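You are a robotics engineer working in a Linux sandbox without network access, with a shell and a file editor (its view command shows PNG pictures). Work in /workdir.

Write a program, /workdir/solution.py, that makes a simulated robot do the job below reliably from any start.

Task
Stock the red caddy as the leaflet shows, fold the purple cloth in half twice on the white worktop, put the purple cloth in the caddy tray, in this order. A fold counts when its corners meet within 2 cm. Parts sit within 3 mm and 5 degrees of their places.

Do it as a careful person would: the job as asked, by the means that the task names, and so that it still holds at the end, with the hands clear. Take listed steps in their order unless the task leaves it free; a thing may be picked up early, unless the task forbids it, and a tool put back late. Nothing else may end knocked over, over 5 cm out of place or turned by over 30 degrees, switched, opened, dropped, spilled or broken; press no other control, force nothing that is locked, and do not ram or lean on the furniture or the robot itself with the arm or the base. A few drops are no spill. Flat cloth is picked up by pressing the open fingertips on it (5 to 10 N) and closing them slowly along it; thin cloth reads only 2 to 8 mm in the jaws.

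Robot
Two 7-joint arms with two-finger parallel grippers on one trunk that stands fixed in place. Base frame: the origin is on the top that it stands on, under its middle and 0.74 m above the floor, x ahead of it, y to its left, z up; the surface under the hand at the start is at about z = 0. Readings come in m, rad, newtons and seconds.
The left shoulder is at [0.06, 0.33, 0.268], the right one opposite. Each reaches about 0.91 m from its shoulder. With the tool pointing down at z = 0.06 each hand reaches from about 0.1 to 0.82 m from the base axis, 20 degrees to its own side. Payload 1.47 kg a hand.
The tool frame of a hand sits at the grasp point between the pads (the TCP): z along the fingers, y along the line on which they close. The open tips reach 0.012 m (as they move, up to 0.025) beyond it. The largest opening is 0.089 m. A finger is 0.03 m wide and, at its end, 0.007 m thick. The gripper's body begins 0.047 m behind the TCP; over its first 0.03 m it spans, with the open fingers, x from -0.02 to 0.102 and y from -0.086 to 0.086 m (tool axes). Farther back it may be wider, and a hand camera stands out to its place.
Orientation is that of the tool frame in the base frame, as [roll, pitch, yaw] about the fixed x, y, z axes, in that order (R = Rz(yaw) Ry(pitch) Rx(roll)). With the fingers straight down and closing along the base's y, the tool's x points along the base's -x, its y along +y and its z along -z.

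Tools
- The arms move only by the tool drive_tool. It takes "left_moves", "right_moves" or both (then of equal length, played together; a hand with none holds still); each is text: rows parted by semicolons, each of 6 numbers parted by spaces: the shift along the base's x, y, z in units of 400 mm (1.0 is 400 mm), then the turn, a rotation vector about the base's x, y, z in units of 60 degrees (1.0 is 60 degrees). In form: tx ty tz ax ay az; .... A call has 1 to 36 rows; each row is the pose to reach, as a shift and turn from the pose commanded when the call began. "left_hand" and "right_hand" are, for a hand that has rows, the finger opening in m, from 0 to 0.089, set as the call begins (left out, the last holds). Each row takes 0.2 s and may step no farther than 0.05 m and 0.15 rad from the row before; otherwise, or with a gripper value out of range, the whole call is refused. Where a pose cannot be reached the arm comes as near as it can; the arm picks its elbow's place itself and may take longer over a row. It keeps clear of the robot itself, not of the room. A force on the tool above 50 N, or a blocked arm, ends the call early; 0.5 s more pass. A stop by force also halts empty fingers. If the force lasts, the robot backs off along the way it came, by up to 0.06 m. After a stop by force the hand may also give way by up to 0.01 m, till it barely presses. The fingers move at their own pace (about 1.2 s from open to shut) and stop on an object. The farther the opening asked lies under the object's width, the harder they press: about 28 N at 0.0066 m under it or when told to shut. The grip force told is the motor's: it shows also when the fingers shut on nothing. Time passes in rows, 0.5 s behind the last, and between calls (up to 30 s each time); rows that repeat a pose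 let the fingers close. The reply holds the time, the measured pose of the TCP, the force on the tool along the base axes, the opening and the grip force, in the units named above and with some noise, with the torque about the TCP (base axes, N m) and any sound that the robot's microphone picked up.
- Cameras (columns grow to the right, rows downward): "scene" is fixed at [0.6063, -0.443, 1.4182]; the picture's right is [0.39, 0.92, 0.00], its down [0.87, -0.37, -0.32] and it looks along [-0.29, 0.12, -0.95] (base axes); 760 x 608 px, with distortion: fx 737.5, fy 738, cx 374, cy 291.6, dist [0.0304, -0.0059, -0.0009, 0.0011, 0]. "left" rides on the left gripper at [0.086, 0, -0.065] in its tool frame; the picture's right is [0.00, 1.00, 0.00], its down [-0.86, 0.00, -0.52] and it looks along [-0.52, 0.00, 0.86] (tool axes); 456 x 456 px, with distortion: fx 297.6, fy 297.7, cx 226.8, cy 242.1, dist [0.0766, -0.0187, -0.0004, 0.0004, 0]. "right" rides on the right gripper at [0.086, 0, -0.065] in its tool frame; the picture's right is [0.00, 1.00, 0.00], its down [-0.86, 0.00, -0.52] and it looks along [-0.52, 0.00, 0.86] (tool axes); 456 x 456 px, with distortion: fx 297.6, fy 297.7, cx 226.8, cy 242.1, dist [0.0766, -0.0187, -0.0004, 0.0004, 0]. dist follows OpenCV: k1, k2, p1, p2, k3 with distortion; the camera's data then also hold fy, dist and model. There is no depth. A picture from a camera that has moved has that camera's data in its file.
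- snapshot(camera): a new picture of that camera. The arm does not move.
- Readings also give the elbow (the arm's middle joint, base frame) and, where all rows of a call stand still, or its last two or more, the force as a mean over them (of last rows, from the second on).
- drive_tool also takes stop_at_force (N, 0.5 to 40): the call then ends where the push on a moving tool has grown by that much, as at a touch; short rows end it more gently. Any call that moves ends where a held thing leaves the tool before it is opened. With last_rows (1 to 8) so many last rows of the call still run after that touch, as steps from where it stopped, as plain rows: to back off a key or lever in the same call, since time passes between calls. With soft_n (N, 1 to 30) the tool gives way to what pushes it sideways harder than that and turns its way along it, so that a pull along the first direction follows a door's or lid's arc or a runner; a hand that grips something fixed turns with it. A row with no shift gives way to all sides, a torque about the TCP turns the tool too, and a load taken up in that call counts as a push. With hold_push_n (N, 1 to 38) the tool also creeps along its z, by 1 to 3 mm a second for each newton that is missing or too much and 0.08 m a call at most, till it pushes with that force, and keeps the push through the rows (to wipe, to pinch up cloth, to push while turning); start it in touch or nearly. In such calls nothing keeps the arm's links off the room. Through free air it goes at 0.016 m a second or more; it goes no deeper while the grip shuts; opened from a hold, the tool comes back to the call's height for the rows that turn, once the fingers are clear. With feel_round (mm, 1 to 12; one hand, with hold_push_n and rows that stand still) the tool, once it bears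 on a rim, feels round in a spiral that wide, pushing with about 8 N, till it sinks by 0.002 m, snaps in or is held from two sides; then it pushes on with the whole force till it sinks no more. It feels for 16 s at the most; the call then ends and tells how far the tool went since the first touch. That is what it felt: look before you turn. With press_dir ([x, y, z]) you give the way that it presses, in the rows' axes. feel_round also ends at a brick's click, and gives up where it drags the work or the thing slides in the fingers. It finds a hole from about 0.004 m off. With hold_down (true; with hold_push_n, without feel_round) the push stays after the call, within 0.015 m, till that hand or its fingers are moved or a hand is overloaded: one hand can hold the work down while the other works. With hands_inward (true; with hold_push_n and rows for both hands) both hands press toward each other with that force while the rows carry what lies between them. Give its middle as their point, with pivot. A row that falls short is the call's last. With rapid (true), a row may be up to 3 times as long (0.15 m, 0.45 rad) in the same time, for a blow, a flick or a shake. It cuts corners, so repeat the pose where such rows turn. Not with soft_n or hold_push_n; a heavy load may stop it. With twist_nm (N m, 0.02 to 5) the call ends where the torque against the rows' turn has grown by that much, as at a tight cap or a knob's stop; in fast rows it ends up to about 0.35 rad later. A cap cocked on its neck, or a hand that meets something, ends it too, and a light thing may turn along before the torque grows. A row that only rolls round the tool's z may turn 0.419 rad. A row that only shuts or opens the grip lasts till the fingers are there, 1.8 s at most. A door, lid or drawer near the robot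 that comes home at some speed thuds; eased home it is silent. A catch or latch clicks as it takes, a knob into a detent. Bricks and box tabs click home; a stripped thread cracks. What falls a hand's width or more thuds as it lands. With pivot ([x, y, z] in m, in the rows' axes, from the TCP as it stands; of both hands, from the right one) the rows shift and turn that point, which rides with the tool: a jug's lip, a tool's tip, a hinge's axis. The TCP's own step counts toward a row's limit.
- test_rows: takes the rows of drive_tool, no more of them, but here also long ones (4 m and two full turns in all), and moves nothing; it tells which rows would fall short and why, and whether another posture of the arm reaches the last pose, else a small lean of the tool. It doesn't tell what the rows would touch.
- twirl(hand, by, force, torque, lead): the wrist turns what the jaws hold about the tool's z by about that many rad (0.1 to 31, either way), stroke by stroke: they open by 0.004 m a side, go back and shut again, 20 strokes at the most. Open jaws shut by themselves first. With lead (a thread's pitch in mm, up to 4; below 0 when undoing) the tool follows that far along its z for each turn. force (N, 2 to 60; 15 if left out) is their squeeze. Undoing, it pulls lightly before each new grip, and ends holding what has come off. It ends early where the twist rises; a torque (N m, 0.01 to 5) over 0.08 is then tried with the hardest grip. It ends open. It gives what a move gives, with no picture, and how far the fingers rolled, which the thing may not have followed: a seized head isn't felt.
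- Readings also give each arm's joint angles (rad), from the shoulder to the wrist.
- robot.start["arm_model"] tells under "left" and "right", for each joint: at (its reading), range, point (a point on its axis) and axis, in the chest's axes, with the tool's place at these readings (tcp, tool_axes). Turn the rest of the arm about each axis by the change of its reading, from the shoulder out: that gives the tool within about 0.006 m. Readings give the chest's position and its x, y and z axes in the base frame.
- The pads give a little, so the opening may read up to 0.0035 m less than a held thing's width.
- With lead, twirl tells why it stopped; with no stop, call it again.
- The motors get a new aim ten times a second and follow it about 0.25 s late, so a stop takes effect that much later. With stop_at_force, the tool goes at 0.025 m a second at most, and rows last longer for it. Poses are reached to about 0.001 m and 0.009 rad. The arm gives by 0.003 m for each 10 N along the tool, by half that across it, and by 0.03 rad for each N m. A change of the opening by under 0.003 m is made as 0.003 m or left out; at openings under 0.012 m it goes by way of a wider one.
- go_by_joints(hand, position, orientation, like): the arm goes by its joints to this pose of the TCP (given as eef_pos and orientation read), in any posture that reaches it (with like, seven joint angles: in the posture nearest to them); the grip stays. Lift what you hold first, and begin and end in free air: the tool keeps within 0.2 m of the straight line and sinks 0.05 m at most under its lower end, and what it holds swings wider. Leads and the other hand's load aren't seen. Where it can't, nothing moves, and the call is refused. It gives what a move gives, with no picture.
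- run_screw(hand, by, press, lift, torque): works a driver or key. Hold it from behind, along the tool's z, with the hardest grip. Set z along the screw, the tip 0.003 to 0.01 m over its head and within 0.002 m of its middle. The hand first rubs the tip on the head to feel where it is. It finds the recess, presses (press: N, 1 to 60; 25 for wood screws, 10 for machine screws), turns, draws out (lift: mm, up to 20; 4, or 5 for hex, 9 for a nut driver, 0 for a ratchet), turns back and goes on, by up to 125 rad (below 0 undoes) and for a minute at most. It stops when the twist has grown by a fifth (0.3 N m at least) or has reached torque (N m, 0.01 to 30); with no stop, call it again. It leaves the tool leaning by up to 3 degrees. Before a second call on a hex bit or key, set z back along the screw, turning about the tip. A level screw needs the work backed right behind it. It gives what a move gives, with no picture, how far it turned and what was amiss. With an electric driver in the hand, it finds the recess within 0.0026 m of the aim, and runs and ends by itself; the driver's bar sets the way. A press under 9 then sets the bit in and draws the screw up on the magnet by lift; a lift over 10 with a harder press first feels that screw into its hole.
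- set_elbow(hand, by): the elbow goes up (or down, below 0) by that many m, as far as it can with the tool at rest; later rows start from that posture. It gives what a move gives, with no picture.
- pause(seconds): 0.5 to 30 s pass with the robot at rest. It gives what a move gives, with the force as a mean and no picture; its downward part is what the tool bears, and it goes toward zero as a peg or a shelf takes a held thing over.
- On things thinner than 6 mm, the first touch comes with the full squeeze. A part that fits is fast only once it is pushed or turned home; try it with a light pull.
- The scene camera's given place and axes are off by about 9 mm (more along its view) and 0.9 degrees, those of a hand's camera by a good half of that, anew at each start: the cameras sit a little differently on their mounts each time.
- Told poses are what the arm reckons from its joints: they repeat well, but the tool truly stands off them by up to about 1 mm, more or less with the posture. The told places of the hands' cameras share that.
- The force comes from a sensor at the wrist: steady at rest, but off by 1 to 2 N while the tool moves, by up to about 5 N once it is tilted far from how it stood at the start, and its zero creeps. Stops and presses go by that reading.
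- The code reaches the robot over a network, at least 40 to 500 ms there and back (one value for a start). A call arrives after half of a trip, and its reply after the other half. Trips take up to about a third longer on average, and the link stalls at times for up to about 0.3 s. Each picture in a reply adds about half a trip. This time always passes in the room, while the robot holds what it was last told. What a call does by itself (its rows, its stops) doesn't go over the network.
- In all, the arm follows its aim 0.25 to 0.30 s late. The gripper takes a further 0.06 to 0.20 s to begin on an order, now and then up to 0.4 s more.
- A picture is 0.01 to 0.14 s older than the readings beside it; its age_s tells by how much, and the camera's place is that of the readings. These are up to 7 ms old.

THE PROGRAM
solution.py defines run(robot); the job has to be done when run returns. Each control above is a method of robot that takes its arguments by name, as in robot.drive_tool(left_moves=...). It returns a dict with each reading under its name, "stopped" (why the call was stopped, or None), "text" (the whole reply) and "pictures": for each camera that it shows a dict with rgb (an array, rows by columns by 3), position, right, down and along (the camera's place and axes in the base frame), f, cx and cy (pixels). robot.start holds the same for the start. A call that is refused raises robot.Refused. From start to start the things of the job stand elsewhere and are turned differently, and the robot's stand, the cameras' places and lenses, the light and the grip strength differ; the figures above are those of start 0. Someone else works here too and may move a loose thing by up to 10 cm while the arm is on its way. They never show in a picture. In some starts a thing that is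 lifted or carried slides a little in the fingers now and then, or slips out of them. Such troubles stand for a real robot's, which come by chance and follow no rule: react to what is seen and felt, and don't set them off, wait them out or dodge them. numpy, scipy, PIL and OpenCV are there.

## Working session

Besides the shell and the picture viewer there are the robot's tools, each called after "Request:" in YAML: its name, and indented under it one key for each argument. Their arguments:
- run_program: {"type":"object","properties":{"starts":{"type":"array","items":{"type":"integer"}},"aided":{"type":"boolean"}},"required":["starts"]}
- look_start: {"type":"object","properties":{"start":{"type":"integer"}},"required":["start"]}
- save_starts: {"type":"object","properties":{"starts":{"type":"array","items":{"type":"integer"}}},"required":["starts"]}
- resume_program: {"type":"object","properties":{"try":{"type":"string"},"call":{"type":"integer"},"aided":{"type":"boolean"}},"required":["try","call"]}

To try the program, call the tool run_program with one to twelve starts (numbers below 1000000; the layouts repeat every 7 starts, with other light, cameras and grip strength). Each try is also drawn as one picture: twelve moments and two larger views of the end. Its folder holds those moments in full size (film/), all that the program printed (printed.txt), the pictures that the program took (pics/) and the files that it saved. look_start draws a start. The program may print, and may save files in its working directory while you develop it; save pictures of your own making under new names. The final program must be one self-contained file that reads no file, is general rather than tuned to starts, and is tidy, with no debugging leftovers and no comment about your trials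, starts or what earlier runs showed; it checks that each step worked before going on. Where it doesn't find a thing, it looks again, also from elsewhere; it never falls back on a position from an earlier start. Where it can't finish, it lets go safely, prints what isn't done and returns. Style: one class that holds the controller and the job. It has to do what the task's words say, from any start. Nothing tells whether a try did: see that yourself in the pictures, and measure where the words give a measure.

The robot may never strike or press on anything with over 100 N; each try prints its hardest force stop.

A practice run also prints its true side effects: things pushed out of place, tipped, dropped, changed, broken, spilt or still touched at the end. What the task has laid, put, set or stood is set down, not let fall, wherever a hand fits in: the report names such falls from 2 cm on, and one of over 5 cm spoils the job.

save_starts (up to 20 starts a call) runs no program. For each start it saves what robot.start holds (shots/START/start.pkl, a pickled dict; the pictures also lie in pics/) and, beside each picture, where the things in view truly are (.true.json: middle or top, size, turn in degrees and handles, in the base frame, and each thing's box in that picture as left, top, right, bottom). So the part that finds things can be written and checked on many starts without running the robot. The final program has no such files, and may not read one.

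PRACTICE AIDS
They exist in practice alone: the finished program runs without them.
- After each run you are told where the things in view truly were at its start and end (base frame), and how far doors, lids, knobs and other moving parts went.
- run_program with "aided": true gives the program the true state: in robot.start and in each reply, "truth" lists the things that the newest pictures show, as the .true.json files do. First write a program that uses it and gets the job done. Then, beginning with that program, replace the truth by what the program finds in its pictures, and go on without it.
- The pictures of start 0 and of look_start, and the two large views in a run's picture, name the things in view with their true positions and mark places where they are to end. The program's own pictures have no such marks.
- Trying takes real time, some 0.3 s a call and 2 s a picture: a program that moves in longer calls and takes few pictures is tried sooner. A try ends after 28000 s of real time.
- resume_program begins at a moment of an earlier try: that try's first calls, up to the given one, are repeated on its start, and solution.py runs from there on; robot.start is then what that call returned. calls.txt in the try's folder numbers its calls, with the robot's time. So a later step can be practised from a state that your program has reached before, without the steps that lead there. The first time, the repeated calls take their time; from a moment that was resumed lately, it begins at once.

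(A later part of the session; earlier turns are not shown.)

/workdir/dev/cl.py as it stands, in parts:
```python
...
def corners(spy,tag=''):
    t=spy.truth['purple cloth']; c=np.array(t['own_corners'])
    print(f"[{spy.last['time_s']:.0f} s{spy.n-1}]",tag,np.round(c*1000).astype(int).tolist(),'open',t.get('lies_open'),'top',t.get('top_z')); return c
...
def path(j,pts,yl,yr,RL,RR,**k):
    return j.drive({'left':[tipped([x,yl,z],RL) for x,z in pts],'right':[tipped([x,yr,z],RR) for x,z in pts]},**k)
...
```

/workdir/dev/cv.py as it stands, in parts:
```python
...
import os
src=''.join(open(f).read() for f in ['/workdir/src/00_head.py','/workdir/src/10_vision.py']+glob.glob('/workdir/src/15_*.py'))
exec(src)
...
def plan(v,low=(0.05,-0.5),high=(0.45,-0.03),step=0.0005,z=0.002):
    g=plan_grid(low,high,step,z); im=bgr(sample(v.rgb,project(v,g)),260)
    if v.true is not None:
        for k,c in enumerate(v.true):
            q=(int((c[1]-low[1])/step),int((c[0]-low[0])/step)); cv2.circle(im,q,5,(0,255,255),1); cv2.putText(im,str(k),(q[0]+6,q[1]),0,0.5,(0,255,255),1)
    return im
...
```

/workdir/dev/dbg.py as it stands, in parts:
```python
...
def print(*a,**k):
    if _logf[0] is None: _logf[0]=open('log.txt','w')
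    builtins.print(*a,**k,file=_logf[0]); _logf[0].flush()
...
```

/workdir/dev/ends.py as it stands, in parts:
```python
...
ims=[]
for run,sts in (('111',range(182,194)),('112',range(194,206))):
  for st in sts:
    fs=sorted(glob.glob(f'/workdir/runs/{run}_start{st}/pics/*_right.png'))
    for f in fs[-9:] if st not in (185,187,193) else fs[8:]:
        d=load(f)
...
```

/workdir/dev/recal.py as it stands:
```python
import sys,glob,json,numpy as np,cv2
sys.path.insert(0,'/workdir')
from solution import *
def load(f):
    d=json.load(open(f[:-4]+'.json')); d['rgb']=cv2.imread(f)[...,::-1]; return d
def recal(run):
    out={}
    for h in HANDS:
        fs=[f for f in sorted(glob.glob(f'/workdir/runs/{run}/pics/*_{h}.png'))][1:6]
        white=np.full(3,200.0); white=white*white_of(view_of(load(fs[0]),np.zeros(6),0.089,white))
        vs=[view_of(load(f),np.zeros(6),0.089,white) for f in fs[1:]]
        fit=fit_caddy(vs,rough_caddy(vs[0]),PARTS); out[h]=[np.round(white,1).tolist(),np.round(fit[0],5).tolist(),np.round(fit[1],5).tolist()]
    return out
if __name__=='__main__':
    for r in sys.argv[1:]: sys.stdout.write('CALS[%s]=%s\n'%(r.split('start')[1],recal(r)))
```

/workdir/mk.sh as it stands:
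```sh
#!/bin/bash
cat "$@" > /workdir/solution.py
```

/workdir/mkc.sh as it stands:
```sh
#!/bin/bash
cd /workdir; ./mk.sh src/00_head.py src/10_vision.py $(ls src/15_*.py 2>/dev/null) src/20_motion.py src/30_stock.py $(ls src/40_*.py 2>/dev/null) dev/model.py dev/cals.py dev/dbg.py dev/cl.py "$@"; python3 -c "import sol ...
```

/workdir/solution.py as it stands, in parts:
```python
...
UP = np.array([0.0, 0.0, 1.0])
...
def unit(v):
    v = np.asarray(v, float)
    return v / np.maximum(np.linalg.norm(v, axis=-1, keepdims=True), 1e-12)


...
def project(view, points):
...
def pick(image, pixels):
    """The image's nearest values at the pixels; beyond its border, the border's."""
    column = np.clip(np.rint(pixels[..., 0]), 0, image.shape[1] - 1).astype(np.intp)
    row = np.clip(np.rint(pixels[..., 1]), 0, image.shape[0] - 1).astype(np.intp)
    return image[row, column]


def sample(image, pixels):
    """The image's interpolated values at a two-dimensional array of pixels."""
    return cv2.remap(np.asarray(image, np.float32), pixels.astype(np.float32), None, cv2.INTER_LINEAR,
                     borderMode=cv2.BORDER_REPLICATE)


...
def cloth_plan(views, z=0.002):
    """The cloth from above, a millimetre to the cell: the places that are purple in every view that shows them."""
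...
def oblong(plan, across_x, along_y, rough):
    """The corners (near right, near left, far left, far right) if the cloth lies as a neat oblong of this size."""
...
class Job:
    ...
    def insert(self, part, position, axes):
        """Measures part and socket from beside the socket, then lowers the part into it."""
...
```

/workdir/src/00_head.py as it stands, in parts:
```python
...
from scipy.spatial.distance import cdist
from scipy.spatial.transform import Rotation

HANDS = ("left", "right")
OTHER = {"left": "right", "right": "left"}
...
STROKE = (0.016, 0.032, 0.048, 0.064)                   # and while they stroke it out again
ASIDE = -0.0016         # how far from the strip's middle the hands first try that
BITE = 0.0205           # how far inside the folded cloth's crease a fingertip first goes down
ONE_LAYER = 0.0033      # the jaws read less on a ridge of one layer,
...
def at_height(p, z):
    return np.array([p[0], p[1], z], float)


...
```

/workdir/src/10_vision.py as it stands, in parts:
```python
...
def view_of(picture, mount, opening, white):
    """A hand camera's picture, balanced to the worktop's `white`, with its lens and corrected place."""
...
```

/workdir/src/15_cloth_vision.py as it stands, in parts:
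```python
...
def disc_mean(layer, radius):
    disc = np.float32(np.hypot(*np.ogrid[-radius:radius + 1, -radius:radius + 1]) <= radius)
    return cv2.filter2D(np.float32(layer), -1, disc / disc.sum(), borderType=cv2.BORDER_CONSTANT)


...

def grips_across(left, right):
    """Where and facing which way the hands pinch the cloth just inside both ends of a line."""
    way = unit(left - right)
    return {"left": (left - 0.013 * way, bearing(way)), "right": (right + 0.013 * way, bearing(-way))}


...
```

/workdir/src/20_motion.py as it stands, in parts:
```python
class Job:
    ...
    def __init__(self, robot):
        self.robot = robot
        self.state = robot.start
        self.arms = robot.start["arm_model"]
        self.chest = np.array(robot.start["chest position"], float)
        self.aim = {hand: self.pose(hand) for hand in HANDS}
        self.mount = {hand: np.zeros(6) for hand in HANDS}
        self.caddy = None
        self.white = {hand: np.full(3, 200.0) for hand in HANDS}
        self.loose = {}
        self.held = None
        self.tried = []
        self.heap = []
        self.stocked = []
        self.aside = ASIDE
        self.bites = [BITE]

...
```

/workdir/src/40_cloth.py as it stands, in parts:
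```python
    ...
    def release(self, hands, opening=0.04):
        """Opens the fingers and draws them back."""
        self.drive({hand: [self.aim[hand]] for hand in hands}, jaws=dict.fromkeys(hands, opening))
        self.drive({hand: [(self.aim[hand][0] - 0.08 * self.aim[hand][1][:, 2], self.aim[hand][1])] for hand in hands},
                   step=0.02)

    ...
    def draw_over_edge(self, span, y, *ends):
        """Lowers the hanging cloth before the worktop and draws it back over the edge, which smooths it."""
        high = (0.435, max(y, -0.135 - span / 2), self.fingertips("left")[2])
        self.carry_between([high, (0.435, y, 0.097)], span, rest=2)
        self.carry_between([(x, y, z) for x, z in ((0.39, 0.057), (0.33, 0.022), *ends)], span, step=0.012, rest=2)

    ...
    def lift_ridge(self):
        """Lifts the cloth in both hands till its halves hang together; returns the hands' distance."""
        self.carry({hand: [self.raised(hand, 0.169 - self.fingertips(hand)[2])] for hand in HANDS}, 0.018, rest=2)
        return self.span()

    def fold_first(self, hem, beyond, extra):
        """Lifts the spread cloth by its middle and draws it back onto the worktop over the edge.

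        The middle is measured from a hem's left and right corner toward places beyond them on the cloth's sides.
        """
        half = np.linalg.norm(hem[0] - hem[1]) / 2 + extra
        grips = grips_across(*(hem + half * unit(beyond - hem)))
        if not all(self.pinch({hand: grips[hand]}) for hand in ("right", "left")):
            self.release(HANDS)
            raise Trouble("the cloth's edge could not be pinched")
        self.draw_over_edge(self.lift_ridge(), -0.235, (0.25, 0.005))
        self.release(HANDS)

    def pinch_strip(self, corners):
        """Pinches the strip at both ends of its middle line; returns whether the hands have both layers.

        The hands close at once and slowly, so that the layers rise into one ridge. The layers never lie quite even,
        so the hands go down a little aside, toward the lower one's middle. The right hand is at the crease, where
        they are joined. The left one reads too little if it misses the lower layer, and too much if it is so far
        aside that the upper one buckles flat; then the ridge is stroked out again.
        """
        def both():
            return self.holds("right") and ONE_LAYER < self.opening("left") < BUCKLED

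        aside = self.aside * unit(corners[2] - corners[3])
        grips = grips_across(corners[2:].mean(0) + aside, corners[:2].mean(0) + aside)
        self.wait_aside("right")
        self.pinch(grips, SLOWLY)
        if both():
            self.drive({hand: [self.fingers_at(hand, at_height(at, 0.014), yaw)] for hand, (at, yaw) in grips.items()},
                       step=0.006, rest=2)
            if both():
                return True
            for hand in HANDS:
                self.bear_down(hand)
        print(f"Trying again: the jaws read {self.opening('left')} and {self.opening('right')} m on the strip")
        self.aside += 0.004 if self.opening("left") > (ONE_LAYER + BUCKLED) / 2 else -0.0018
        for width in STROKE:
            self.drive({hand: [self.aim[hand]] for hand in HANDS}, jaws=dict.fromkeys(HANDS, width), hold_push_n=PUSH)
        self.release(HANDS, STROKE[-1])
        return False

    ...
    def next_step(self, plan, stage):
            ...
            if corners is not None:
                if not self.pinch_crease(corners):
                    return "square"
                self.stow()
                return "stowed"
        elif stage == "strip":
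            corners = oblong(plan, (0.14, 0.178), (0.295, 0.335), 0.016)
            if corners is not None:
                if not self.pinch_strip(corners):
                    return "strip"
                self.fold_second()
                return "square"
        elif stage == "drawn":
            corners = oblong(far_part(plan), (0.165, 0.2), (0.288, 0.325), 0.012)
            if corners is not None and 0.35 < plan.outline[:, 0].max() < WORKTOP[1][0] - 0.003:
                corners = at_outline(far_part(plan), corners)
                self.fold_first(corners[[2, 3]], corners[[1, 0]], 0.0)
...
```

View /workdir/v/a.png

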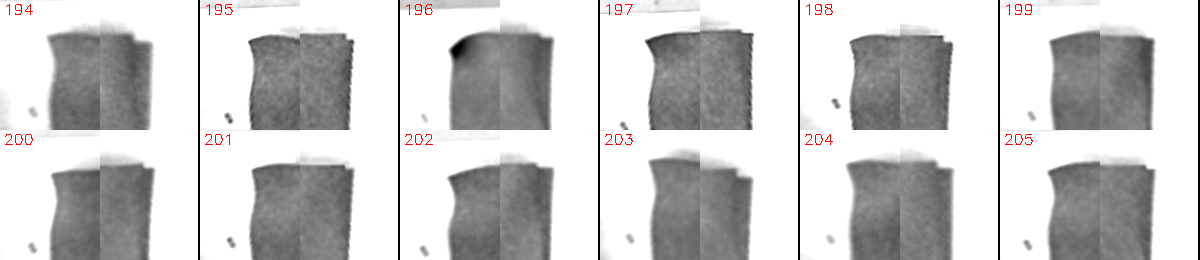

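```bash
cd /workdir && ls -d runs/11[01]* | head -30 | tr '\n' ' '; R=$(ls -d runs/*_start185 | tail -1); echo $R; ls $R; ls $R/pics/*.png | xargs -n1 basename | tr '\n' ' '; cat $R/printed.txt | cut -c1-150 | head; cat $(ls -d runs/*_start187 | tail -1)/printed.txt | cut -c1-150 | head; sed -n '/^def quadrangle/,/^def oblong/p' src/15_cloth_vision.py; sed -n '/^def cloth_plan/,/^def outward/p' src/15_cloth_vision.py | head -60
```

```text
runs/110_start182 runs/110_start183 runs/110_start184 runs/110_start185 runs/110_start186 runs/110_start187 runs/110_start188 runs/110_start189 runs/110_start190 runs/110_start191 runs/110_start192 runs/110_start193 runs/111_start163 runs/110_start185
calls.txt
film
film.png
pics
printed.txt
solution.py
000_left.png 000_right.png 000_scene.png 004_left.png 005_left.png 007_left.png 009_left.png 012_left.png 017_right.png 018_right.png 021_right.png 023_right.png 025_right.png 030_right.png 033_right.png 035_right.png 037_right.png 041_right.png 051_right.png 062_right.png 066_right.png 075_right.png 087_right.png 090_right.png 099_right.png 111_right.png 114_right.png 123_right.png 133_right.png 137_right.png 146_right.png 156_right.png 162_right.png 168_left.png 177_right.png 182_right.png 200_left.png 201_right.png 209_right.png 254_right.png 292_right.png 330_right.png 370_right.png 408_right.png 440_right.png 459_right.png 478_right.png 482_right.png 494_right.png 497_right.png 504_left.png 512_right.png 536_right.png 539_right.png 543_right.png 564_right.png 570_left.png 579_right.png 583_right.png 602_right.png 608_left.png 616_right.png 641_right.png 644_right.png 648_right.png 666_right.png 669_right.png 673_right.png 685_right.png 688_right.png 692_right.png 705_right.png 708_right.png 714_left.png 724_right.png 729_right.png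 Trying again: the jaws read 0.0095 and 0.0036 m on the strip
Trying again: the jaws read 0.0104 and 0.0041 m on the strip
Trying again: the jaws read 0.0104 and 0.0041 m on the strip
Trying again: the jaws read 0.01 and 0.0041 m on the strip
Trying again: the folded cloth could not be pinched
Trying again: the folded cloth could not be pinched
Giving up: the cloth could not be folded and laid in the tray. Not done: fold the cloth twice and put it in the tray.
Trying again: the jaws read 0.0105 and 0.0036 m on the strip
Trying again: the jaws read 0.0105 and 0.0048 m on the strip
Trying again: the jaws read 0.0105 and 0.0039 m on the strip
Trying again: the jaws read 0.0105 and 0.0039 m on the strip
Trying again: the right hand can't get down to the cloth
Trying again: the jaws read 0.0105 and 0.0048 m on the strip
Trying again: the right hand can't get down to the cloth
Trying again: the right hand can't get down to the cloth
Trying again: the cloth's side could not be pinched
Giving up: the cloth could not be folded and laid in the tray. Not done: fold the cloth twice and put it in the tray.
def quadrangle(plan):
    """The corners of the four straight sides that fit the cloth's outline, and how far the outline strays from them."""
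    outline = plan.outline[:, :2]
    corners = cv2.boxPoints(cv2.minAreaRect(np.float32(outline * 1000))) / 1000.0
    for _ in range(3):
        ways = unit(np.roll(corners, -1, 0) - corners)
        normals = ways[:, ::-1] * (1, -1)
        off = np.abs(outline @ normals.T - (corners * normals).sum(1))
        sides = [np.float32(outline[off.argmin(1) == k] * 1000) for k in range(4)]
        if min(map(len, sides)) < 2:
            break
        lines = [cv2.fitLine(side, cv2.DIST_L1, 0, 0.01, 0.01).ravel() for side in sides]
        rows = np.array([(way_y, -way_x, (way_y * x - way_x * y) / 1000) for way_x, way_y, x, y in lines])
        corners = np.array([np.linalg.pinv(rows[[k - 1, k], :2]) @ rows[[k - 1, k], 2] for k in range(4)])
    return np.column_stack([corners, np.zeros(4)]), float(off.min(1).max())


def oblong(plan, across_x, along_y, rough):
def cloth_plan(views, z=0.002):
    """The cloth from above, a millimetre to the cell: the places that are purple in every view that shows them."""
    def judged(grid):
        pixels = [project(view, grid) for view in views]
        shown = [pick(view.free, at) for view, at in zip(views, pixels)]
        bare = [seen & (sample(view.masks["purple"], at) < 0.5) for view, at, seen in zip(views, pixels, shown)]
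        return np.any(shown, axis=0) & ~np.any(bare, axis=0), np.any(shown, axis=0)

    coarse = plan_grid(WORKTOP[0], np.add(WORKTOP[1], 0.06), 0.006, z)
    labels, count = ndimage.label(ndimage.binary_opening(judged(coarse)[0]))
    if not count:
        return None
    spots = coarse[labels == np.bincount(labels[labels > 0]).argmax()]
    grid = plan_grid(spots.min(0) - 0.07, spots.max(0) + 0.07, 0.001, z)
    cloth, shown = judged(grid)
    labels = ndimage.label(ndimage.binary_closing(cloth, iterations=1))[0]
    cloth = ndimage.binary_fill_holes(labels == np.bincount(labels[labels > 0]).argmax())
    outline = max(cv2.findContours(np.uint8(cloth), cv2.RETR_EXTERNAL, cv2.CHAIN_APPROX_NONE)[0], key=len)[:, 0]
    cells = outline[:, 1], outline[:, 0]
    return SimpleNamespace(grid=grid, cloth=cloth, outline=grid[cells], hidden=disc_mean(~shown, 10)[cells] > 0.01)


def on_plan(plan, layer, points):
    return pick(layer, (points - plan.grid[0, 0])[..., 1::-1] / 0.001)


def disc_mean(layer, radius):
    disc = np.float32(np.hypot(*np.ogrid[-radius:radius + 1, -radius:radius + 1]) <= radius)
    return cv2.filter2D(np.float32(layer), -1, disc / disc.sum(), borderType=cv2.BORDER_CONSTANT)


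def outward(plan, at):
```

```bash
cd /workdir && sed -i "s/('111',range(182,194))/('110',range(182,194))/; s/for f in fs\[-9:\] if st not in (185,187,193) else fs\[8:\]:/for f in [x for x in fs if int(x.split('\/')[-1][:3])>235]:/" dev/ends.py && timeout 100 python3 dev/ends.py | head -12
```

```text
182 269 far-near -1.8 near 318 shear L -0.2 R 1.6 wid 159 161
183 256 far-near 1.3 near 298 shear L -0.5 R -1.8 wid 151 147
184 264 far-near 2.5 near 318 shear L 2.2 R -0.3 wid 159 161
185 254 far-near 4.0 near 303 shear L 3.2 R -0.8 wid 152 155
186 291 far-near 1.2 near 308 shear L 1.3 R 0.1 wid 155 155
187 250 far-near 1.4 near 320 shear L -0.3 R -1.6 wid 159 161
188 303 far-near 3.4 near 316 shear L 3.2 R -0.2 wid 156 161
189 253 far-near 3.1 near 307 shear L 2.5 R -0.5 wid 151 155
190 258 far-near 0.6 near 306 shear L 0.6 R 0.0 wid 154 154
191 259 far-near 1.9 near 304 shear L -0.3 R -2.2 wid 153 154
192 254 far-near 2.3 near 308 shear L -0.4 R -2.8 wid 154 157
193 250 far-near 1.0 near 311 shear L -3.0 R -4.0 wid 156 155
```

View /workdir/v/a.png

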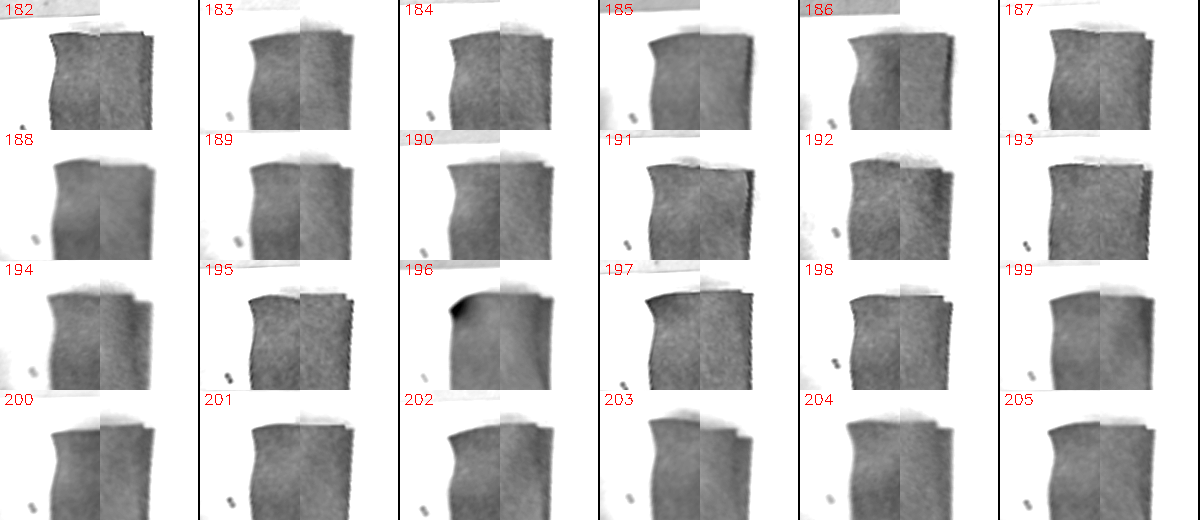

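```bash
cd /workdir && grep -E " T |flat|free" runs/111_start163/log.txt | cut -c1-120; sed -n '/^def view_of/,/^def project/p;/^def sample/,/^def [a-z_]*(/p' src/10_vision.py | head -60
cat > dev/notch.py <<'EOF'
import sys,glob,numpy as np,cv2,pickle,os
sys.path.insert(0,'/workdir'); sys.path.insert(0,'/workdir/dev')
from solution import *
from recal import load
out=[]
for run,sts in (('110',range(182,194)),('112',range(194,206))):
  for st in sts:
    fs=sorted(glob.glob(f'/workdir/runs/{run}_start{st}/pics/*_right.png')); n=0
    for f in [x for x in fs if int(x.split('/')[-1][:3])>235][:12]:
        d=load(f)
        if abs(d['position'][2]-0.32)>0.03: continue
        rgb=d['rgb']; v=view_of(d,np.zeros(6),0.089,np.percentile(rgb.reshape(-1,3),85,axis=0))
        pl=cloth_plan([v])
        q=None if pl is None else oblong(pl,(0.14,0.178),(0.28,0.35),0.02)
        if q is None: continue
        out.append((st,v,q)); n+=1
        if n==2: break
pickle.dump(out,open('/workdir/dev/strips.pkl','wb')); print(len(out))
EOF
timeout 100 python3 dev/notch.py
```

```text
s0 free y [-394  -83  -80 -388] x [393 397 398 394] off -4.5
s1 T dy:0.0 w 2.9 2.9 moved [10 17 17 11] off -4.5 x 395 th -0.7
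s2 flat y [-397  -88  -85 -391] x [391 404 405 392] off -4.5
s3 T dy:-0.002 w 6.4 3.5 moved [10 15 14 10] off -4.5 x 398 th -2.4
s4 flat y [-400  -91  -87 -393] x [387 407 408 388] off -5.5
s5 T dy:-0.007 w 10.9 3.5 moved [13 16 17 12] off -5.5 x 397 th -3.7
s6 flat y [-403  -97  -93 -397] x [383 414 415 384] off -5.0
s7 T dy:-0.001 w 4.5 3.5 moved [13 15 15 17] off -5.0 x 399 th -5.7
s8 flat y [-407  -99  -95 -397] x [377 419 420 383] off -7.0
s9 T dy:-0.001 w 3.8 3.5 moved [13 18 18 14] off -7.0 x 399 th -7.3
s10 flat y [-409 -100  -95 -399] x [371 420 420 379] off -7.5
def view_of(picture, mount, opening, white):
    """A hand camera's picture, balanced to the worktop's `white`, with its lens and corrected place."""
    told_axes = Rotation.from_matrix(np.column_stack([picture[k] for k in ("right", "down", "along")])).as_matrix()
    view = SimpleNamespace(
        rgb=np.asarray(picture["rgb"], np.float32) / np.float32(white),
        focal=np.array([picture["f"], picture["fy"]]), middle=np.array([picture["cx"], picture["cy"]]),
        dist=np.array(picture["dist"], float), told=(np.array(picture["position"], float), told_axes))
    remount(view, mount)
    covered = np.zeros(view.rgb.shape[:2], np.uint8)
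    for low, high in hand_boxes(opening)[:6]:
        corners = np.stack(np.meshgrid(*zip(low, high)), -1).reshape(-1, 3)
        pixels = project(view, view.told[0] + (corners - CAMERA_AT) @ CAMERA_AXES.T @ told_axes.T)
        cv2.fillConvexPoly(covered, cv2.convexHull(pixels.astype(np.int32)), 1)
    view.free = cv2.dilate(covered, np.ones((11, 11), np.uint8)) == 0
    view.free[[0, 1, -2, -1], :] = view.free[:, [0, 1, -2, -1]] = False
    hue, tint, light = cv2.split(cv2.cvtColor(cv2.GaussianBlur(view.rgb, (0, 0), 0.8), cv2.COLOR_RGB2HSV))
    view.masks = {name: ((hue - low) % 360 < high - low) & (tint > least) & (light > 0.1)
                  for name, (low, high, least) in HUES.items()}
    low, high, least = HUES["purple"]
    glaring = (hue > low) & (hue < high + 15) & (tint > least / 2) & (light > 0.6)
    view.masks["purple"] |= cv2.erode(np.uint8(glaring), np.ones((5, 5), np.uint8)) > 0
    view.masks["black"] = (light < 0.42) & (tint < 0.45)
    view.masks["white"] = (light > 0.4) & (tint < 0.3) & ~view.masks["purple"]
    return view


def remount(view, mount):
    """Sets a view's camera off its told place by `mount`: a shift and a turn in the camera's axes."""
    view.eye = view.told[0] + view.told[1] @ mount[:3]
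    view.axes = view.told[1] @ turn(mount[3:])


def project(view, points):
def sample(image, pixels):
    """The image's interpolated values at a two-dimensional array of pixels."""
    return cv2.remap(np.asarray(image, np.float32), pixels.astype(np.float32), None, cv2.INTER_LINEAR,
                     borderMode=cv2.BORDER_REPLICATE)


def plan_grid(low, high, step, z):
25
```

```bash
cd /workdir && cat > dev/notch2.py <<'EOF'
import sys,pickle,numpy as np,cv2
sys.path.insert(0,'/workdir')
from solution import *
from scipy.special import expit
def layers_apart(view, corners):
    along = unit(corners[2] - corners[3]); inward = np.cross(UP, along)
    s, t = np.meshgrid(np.arange(-0.008, 0.018, 0.0005), np.arange(-0.008, 0.012, 0.0005))
    red, green, blue = np.moveaxis(sample(view.rgb, project(view, corners[3] + UP * 0.003 + s[..., None] * along + t[..., None] * inward)), -1, 0)
    out=[]
    for tint in (blue - green, -np.minimum(green, 0.8*np.percentile(green,90))):
        low, high = np.percentile(tint, (15, 85)); cover=np.clip((tint-low)/(high-low),0,1)
        def misfit(p):
            end, edge, apart, longer, blur = p
            lower = expit((s*1000-end)/blur)*expit((t*1000-edge)/blur); upper = expit((s*1000-end-apart)/blur)*expit((t*1000-edge+longer)/blur)
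            return np.r_[(np.maximum(lower,upper)-cover).ravel(), 0.25*(apart-1.5-longer)]
        r=least_squares(misfit,[0,1,4,2,0.5],bounds=([-7,-7,0,0,0.2],[7,7,9,6,2]))
        out.append(np.round(r.x,1))
    return out
eye=dict(zip(range(182,206),[3.5,4.5,3.5,1.5,1.5,3,3,4.5,4,2,4,3,7,3,5.5,3.5,3.5,1,4,3,5,6.5,6,3]))
for st,v,q in pickle.load(open('/workdir/dev/strips.pkl','rb')): print(st,eye[st],*layers_apart(v,q))
EOF
python3 dev/notch2.py
```

```text
182 3.5 [-1.3  1.9  4.   1.1  0.8] [-0.9  2.2  3.4  1.4  0.2]
183 4.5 [-1.2  1.5  5.   1.2  0.9] [-0.6  1.8  3.9  1.5  0.4]
184 3.5 [-0.9  3.1  5.5  1.7  0.9] [-0.5  3.3  3.5  1.7  0.3]
185 1.5 [-0.6  1.9  1.6  0.5  0.8] [-0.9  2.5  2.5  0.8  0.3]
185 1.5 [-0.9  3.   7.   3.4  0.8] [-0.6  3.   7.4  3.2  0.3]
186 1.5 [-0.8  1.5  1.3  0.3  0.8] [-1.1  2.3  2.5  1.   0.3]
187 3 [-0.8  3.2  3.1  2.6  0.8] [-0.7  3.6  3.1  2.9  0.2]
187 3 [-0.8  2.5  5.7  3.5  0.7] [-0.5  2.6  5.8  3.5  0.2]
188 3 [-1.2  2.9  2.2  1.3  0.8] [-1.   3.4  2.2  1.4  0.4]
189 4.5 [-1.   2.7  7.   1.7  0.9] [-0.4  3.   4.5  1.8  0.4]
190 4 [-1.1  2.2  4.2  1.4  0.9] [-0.8  2.6  3.3  1.8  0.4]
191 2 [-0.8  3.6  1.5  0.   0.8] [-1.3  3.8  2.2  0.3  0.2]
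192 4 [-1.2  4.5  6.3  1.7  0.7] [-0.6  4.7  3.8  1.7  0.4]
193 3 [-0.4  3.6  2.7  1.9  0.7] [-0.5  4.   3.3  2.1  0.2]
194 7 [-1.   4.2  8.8  3.   0.9] [0.1 4.7 6.6 3.5 0.5]
196 5.5 [-1.   2.8  6.9  1.7  0.9] [-0.5  2.9  4.6  1.7  0.4]
197 3.5 [-1.   1.1  6.   1.3  0.8] [-0.7  1.   4.1  1.   0.2]
198 3.5 [-0.7  4.2  3.5  2.4  0.7] [-0.5  4.6  3.4  2.7  0.2]
199 1 [-1.1  3.3  5.9  1.7  0.9] [-1.   3.1  3.6  1.   0.3]
201 3 [-1.2  3.2  3.2  1.3  0.7] [-0.9  3.4  2.8  1.3  0.2]
202 5 [-1.3  2.8  7.7  1.8  0.9] [-0.7  2.9  5.8  1.6  0.4]
203 6.5 [-0.9  6.2  7.1  3.3  0.7] [-0.2  6.7  5.7  3.6  0.4]
204 6 [-1.2  3.   7.7  3.   1. ] [-0.4  3.2  5.9  2.8  0.4]
204 6 [-0.9  1.1  7.4  2.6  1. ] [-0.2  1.2  5.7  2.4  0.4]
205 3 [-1.4  3.2  2.9  1.4  0.8] [-1.2  3.5  2.9  1.6  0.3]
```

```bash
cd /workdir && python3 - <<'EOF'
def sub(f,a,b):
    s=open(f).read(); assert s.count(a)==1,(f,a,s.count(a)); open(f,'w').write(s.replace(a,b))
sub('src/00_head.py','ASIDE = -0.0016         # how far from the strip\'s middle the hands first try that\n','')
sub('src/00_head.py','from scipy.spatial.transform import Rotation\n','from scipy.spatial.transform import Rotation\nfrom scipy.special import expit\n')
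sub('src/20_motion.py','self.aside = ASIDE','self.aside = None')
sub('src/15_cloth_vision.py','''    return SimpleNamespace(grid=grid, cloth=cloth, outline=grid[cells], hidden=disc_mean(~shown, 10)[cells] > 0.01)
''','''    return SimpleNamespace(views=views, grid=grid, cloth=cloth, outline=grid[cells],
                           hidden=disc_mean(~shown, 10)[cells] > 0.01)
''')
sub('src/15_cloth_vision.py','''def grips_across(left, right):''','''def layers_apart(plan, corners):
    """How far the strip's upper layer lies to the left of the lower one, from the step at its far right corner."""
    way = unit(corners[2] - corners[3])
    along, inward = np.meshgrid(np.arange(-8, 18, 0.5), np.arange(-5, 14, 0.5))     # in mm
    grid = at_height(corners[3], 0.003) + (along[..., None] * way + inward[..., None] * np.cross(UP, way)) / 1000
    view = max(plan.views, key=lambda view: pick(view.free, project(view, grid)).mean())
    _, green, blue = np.moveaxis(sample(view.rgb, project(view, grid)), -1, 0)
    dark, light = np.percentile(green, (15, 90))
    cover = np.clip((0.8 * light - green) / max(0.8 * light - dark, 0.01), 0, 1) * (blue > 0.9 * green)

    def misfit(guess):
        end, edge, apart, longer, blur = guess
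        lower = expit((along - end) / blur) * expit((inward - edge) / blur)
        upper = expit((along - end - apart) / blur) * expit((inward - edge + longer) / blur)
        return np.r_[(np.maximum(lower, upper) - cover).ravel(), 0.25 * (apart - longer - 1.5)]

    return least_squares(misfit, (0, 2, 4, 2, 0.5), bounds=((-7, -4, 1, 0, 0.2), (7, 10, 7, 6, 2))).x[2] / 1000


def grips_across(left, right):''')
sub('src/40_cloth.py','''        self.draw_over_edge(self.lift_ridge(), -0.235, (0.25, 0.005))
        self.release(HANDS)
''','''        self.draw_over_edge(self.lift_ridge(), -0.235, (0.25, 0.005))
        self.release(HANDS)
        self.aside = None
''')
sub('src/40_cloth.py','def pinch_strip(self, corners):','def pinch_strip(self, plan, corners):')
sub('src/40_cloth.py','self.pinch_strip(corners)','self.pinch_strip(plan, corners)')
sub('src/40_cloth.py','''        so the hands go down a little aside, toward the lower one's middle. The right hand is at the crease, where
        they are joined. The left one reads too little if it misses the lower layer, and too much if it is so far
        aside that the upper one buckles flat; then the ridge is stroked out again.
''','''        so the hands go down a little aside, on the lower one's middle. The right hand is at the crease, where they
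        are joined. The left one reads too little if it misses the lower layer, and too much if it is so far aside
        that the upper one buckles flat; then the ridge is stroked out again.
''')
sub('src/40_cloth.py','''        aside = self.aside * unit(corners[2] - corners[3])
''','''        if self.aside is None:
            self.aside = -layers_apart(plan, corners) / 2
        aside = self.aside * unit(corners[2] - corners[3])
''')
EOF
./mk.sh src/*.py; python3 - <<'EOF'
import sys,pickle,time
sys.path.insert(0,'/workdir')
from solution import *
eye=dict(zip(range(182,206),[3.5,4.5,3.5,1.5,1.5,3,3,4.5,4,2,4,3,7,3,5.5,3.5,3.5,1,4,3,5,6.5,6,3]))
t=time.time()
print([(st,eye[st],round(float(layers_apart(cloth_plan([v]),q))*1000,1)) for st,v,q in pickle.load(open('/workdir/dev/strips.pkl','rb'))],time.time()-t)
EOF
grep -n "ASIDE" solution.py; awk 'length>120' solution.py; sed -n '/^def far_part/,/^def /p' solution.py | head -20; python3 -m pyflakes solution.py 2>/dev/null; diff bak/solution_112.py solution.py | wc -l
```

```text
[(182, 3.5, 3.3), (183, 4.5, 3.8), (184, 3.5, 3.5), (185, 1.5, 2.5), (185, 1.5, 7.0), (186, 1.5, 2.5), (187, 3, 3.0), (187, 3, 5.7), (188, 3, 2.2), (189, 4.5, 4.4), (190, 4, 3.3), (191, 2, 2.1), (192, 4, 3.5), (193, 3, 3.3), (194, 7, 6.5), (196, 5.5, 4.5), (197, 3.5, 4.1), (198, 3.5, 3.3), (199, 1, 3.6), (201, 3, 2.8), (202, 5, 5.7), (203, 6.5, 5.6), (204, 6, 5.8), (204, 6, 5.6), (205, 3, 2.8)] 0.7906816005706787
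def far_part(plan):
    """The outline of the cloth's farthest 19 cm."""
    return SimpleNamespace(outline=np.maximum(plan.outline, (plan.outline[:, 0].max() - 0.19, -np.inf, -np.inf)))


def at_outline(plan, points):
54
```

```bash
cd /workdir && cp solution.py bak/solution_115.py && cp -r src bak/src_115 && diff bak/solution_112.py solution.py | grep '^[<>]' | cut -c1-130 | tail -14
```

```text
>         self.aside = None
>         self.aside = None
<     def pinch_strip(self, corners):
>     def pinch_strip(self, plan, corners):
<         so the hands go down a little aside, toward the lower one's middle. The right hand is at the crease, where
<         they are joined. The left one reads too little if it misses the lower layer, and too much if it is so far
<         aside that the upper one buckles flat; then the ridge is stroked out again.
>         so the hands go down a little aside, on the lower one's middle. The right hand is at the crease, where they
>         are joined. The left one reads too little if it misses the lower layer, and too much if it is so far aside
>         that the upper one buckles flat; then the ridge is stroked out again.
>         if self.aside is None:
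>             self.aside = -layers_apart(plan, corners) / 2
<                 if not self.pinch_strip(corners):
>                 if not self.pinch_strip(plan, corners):
```

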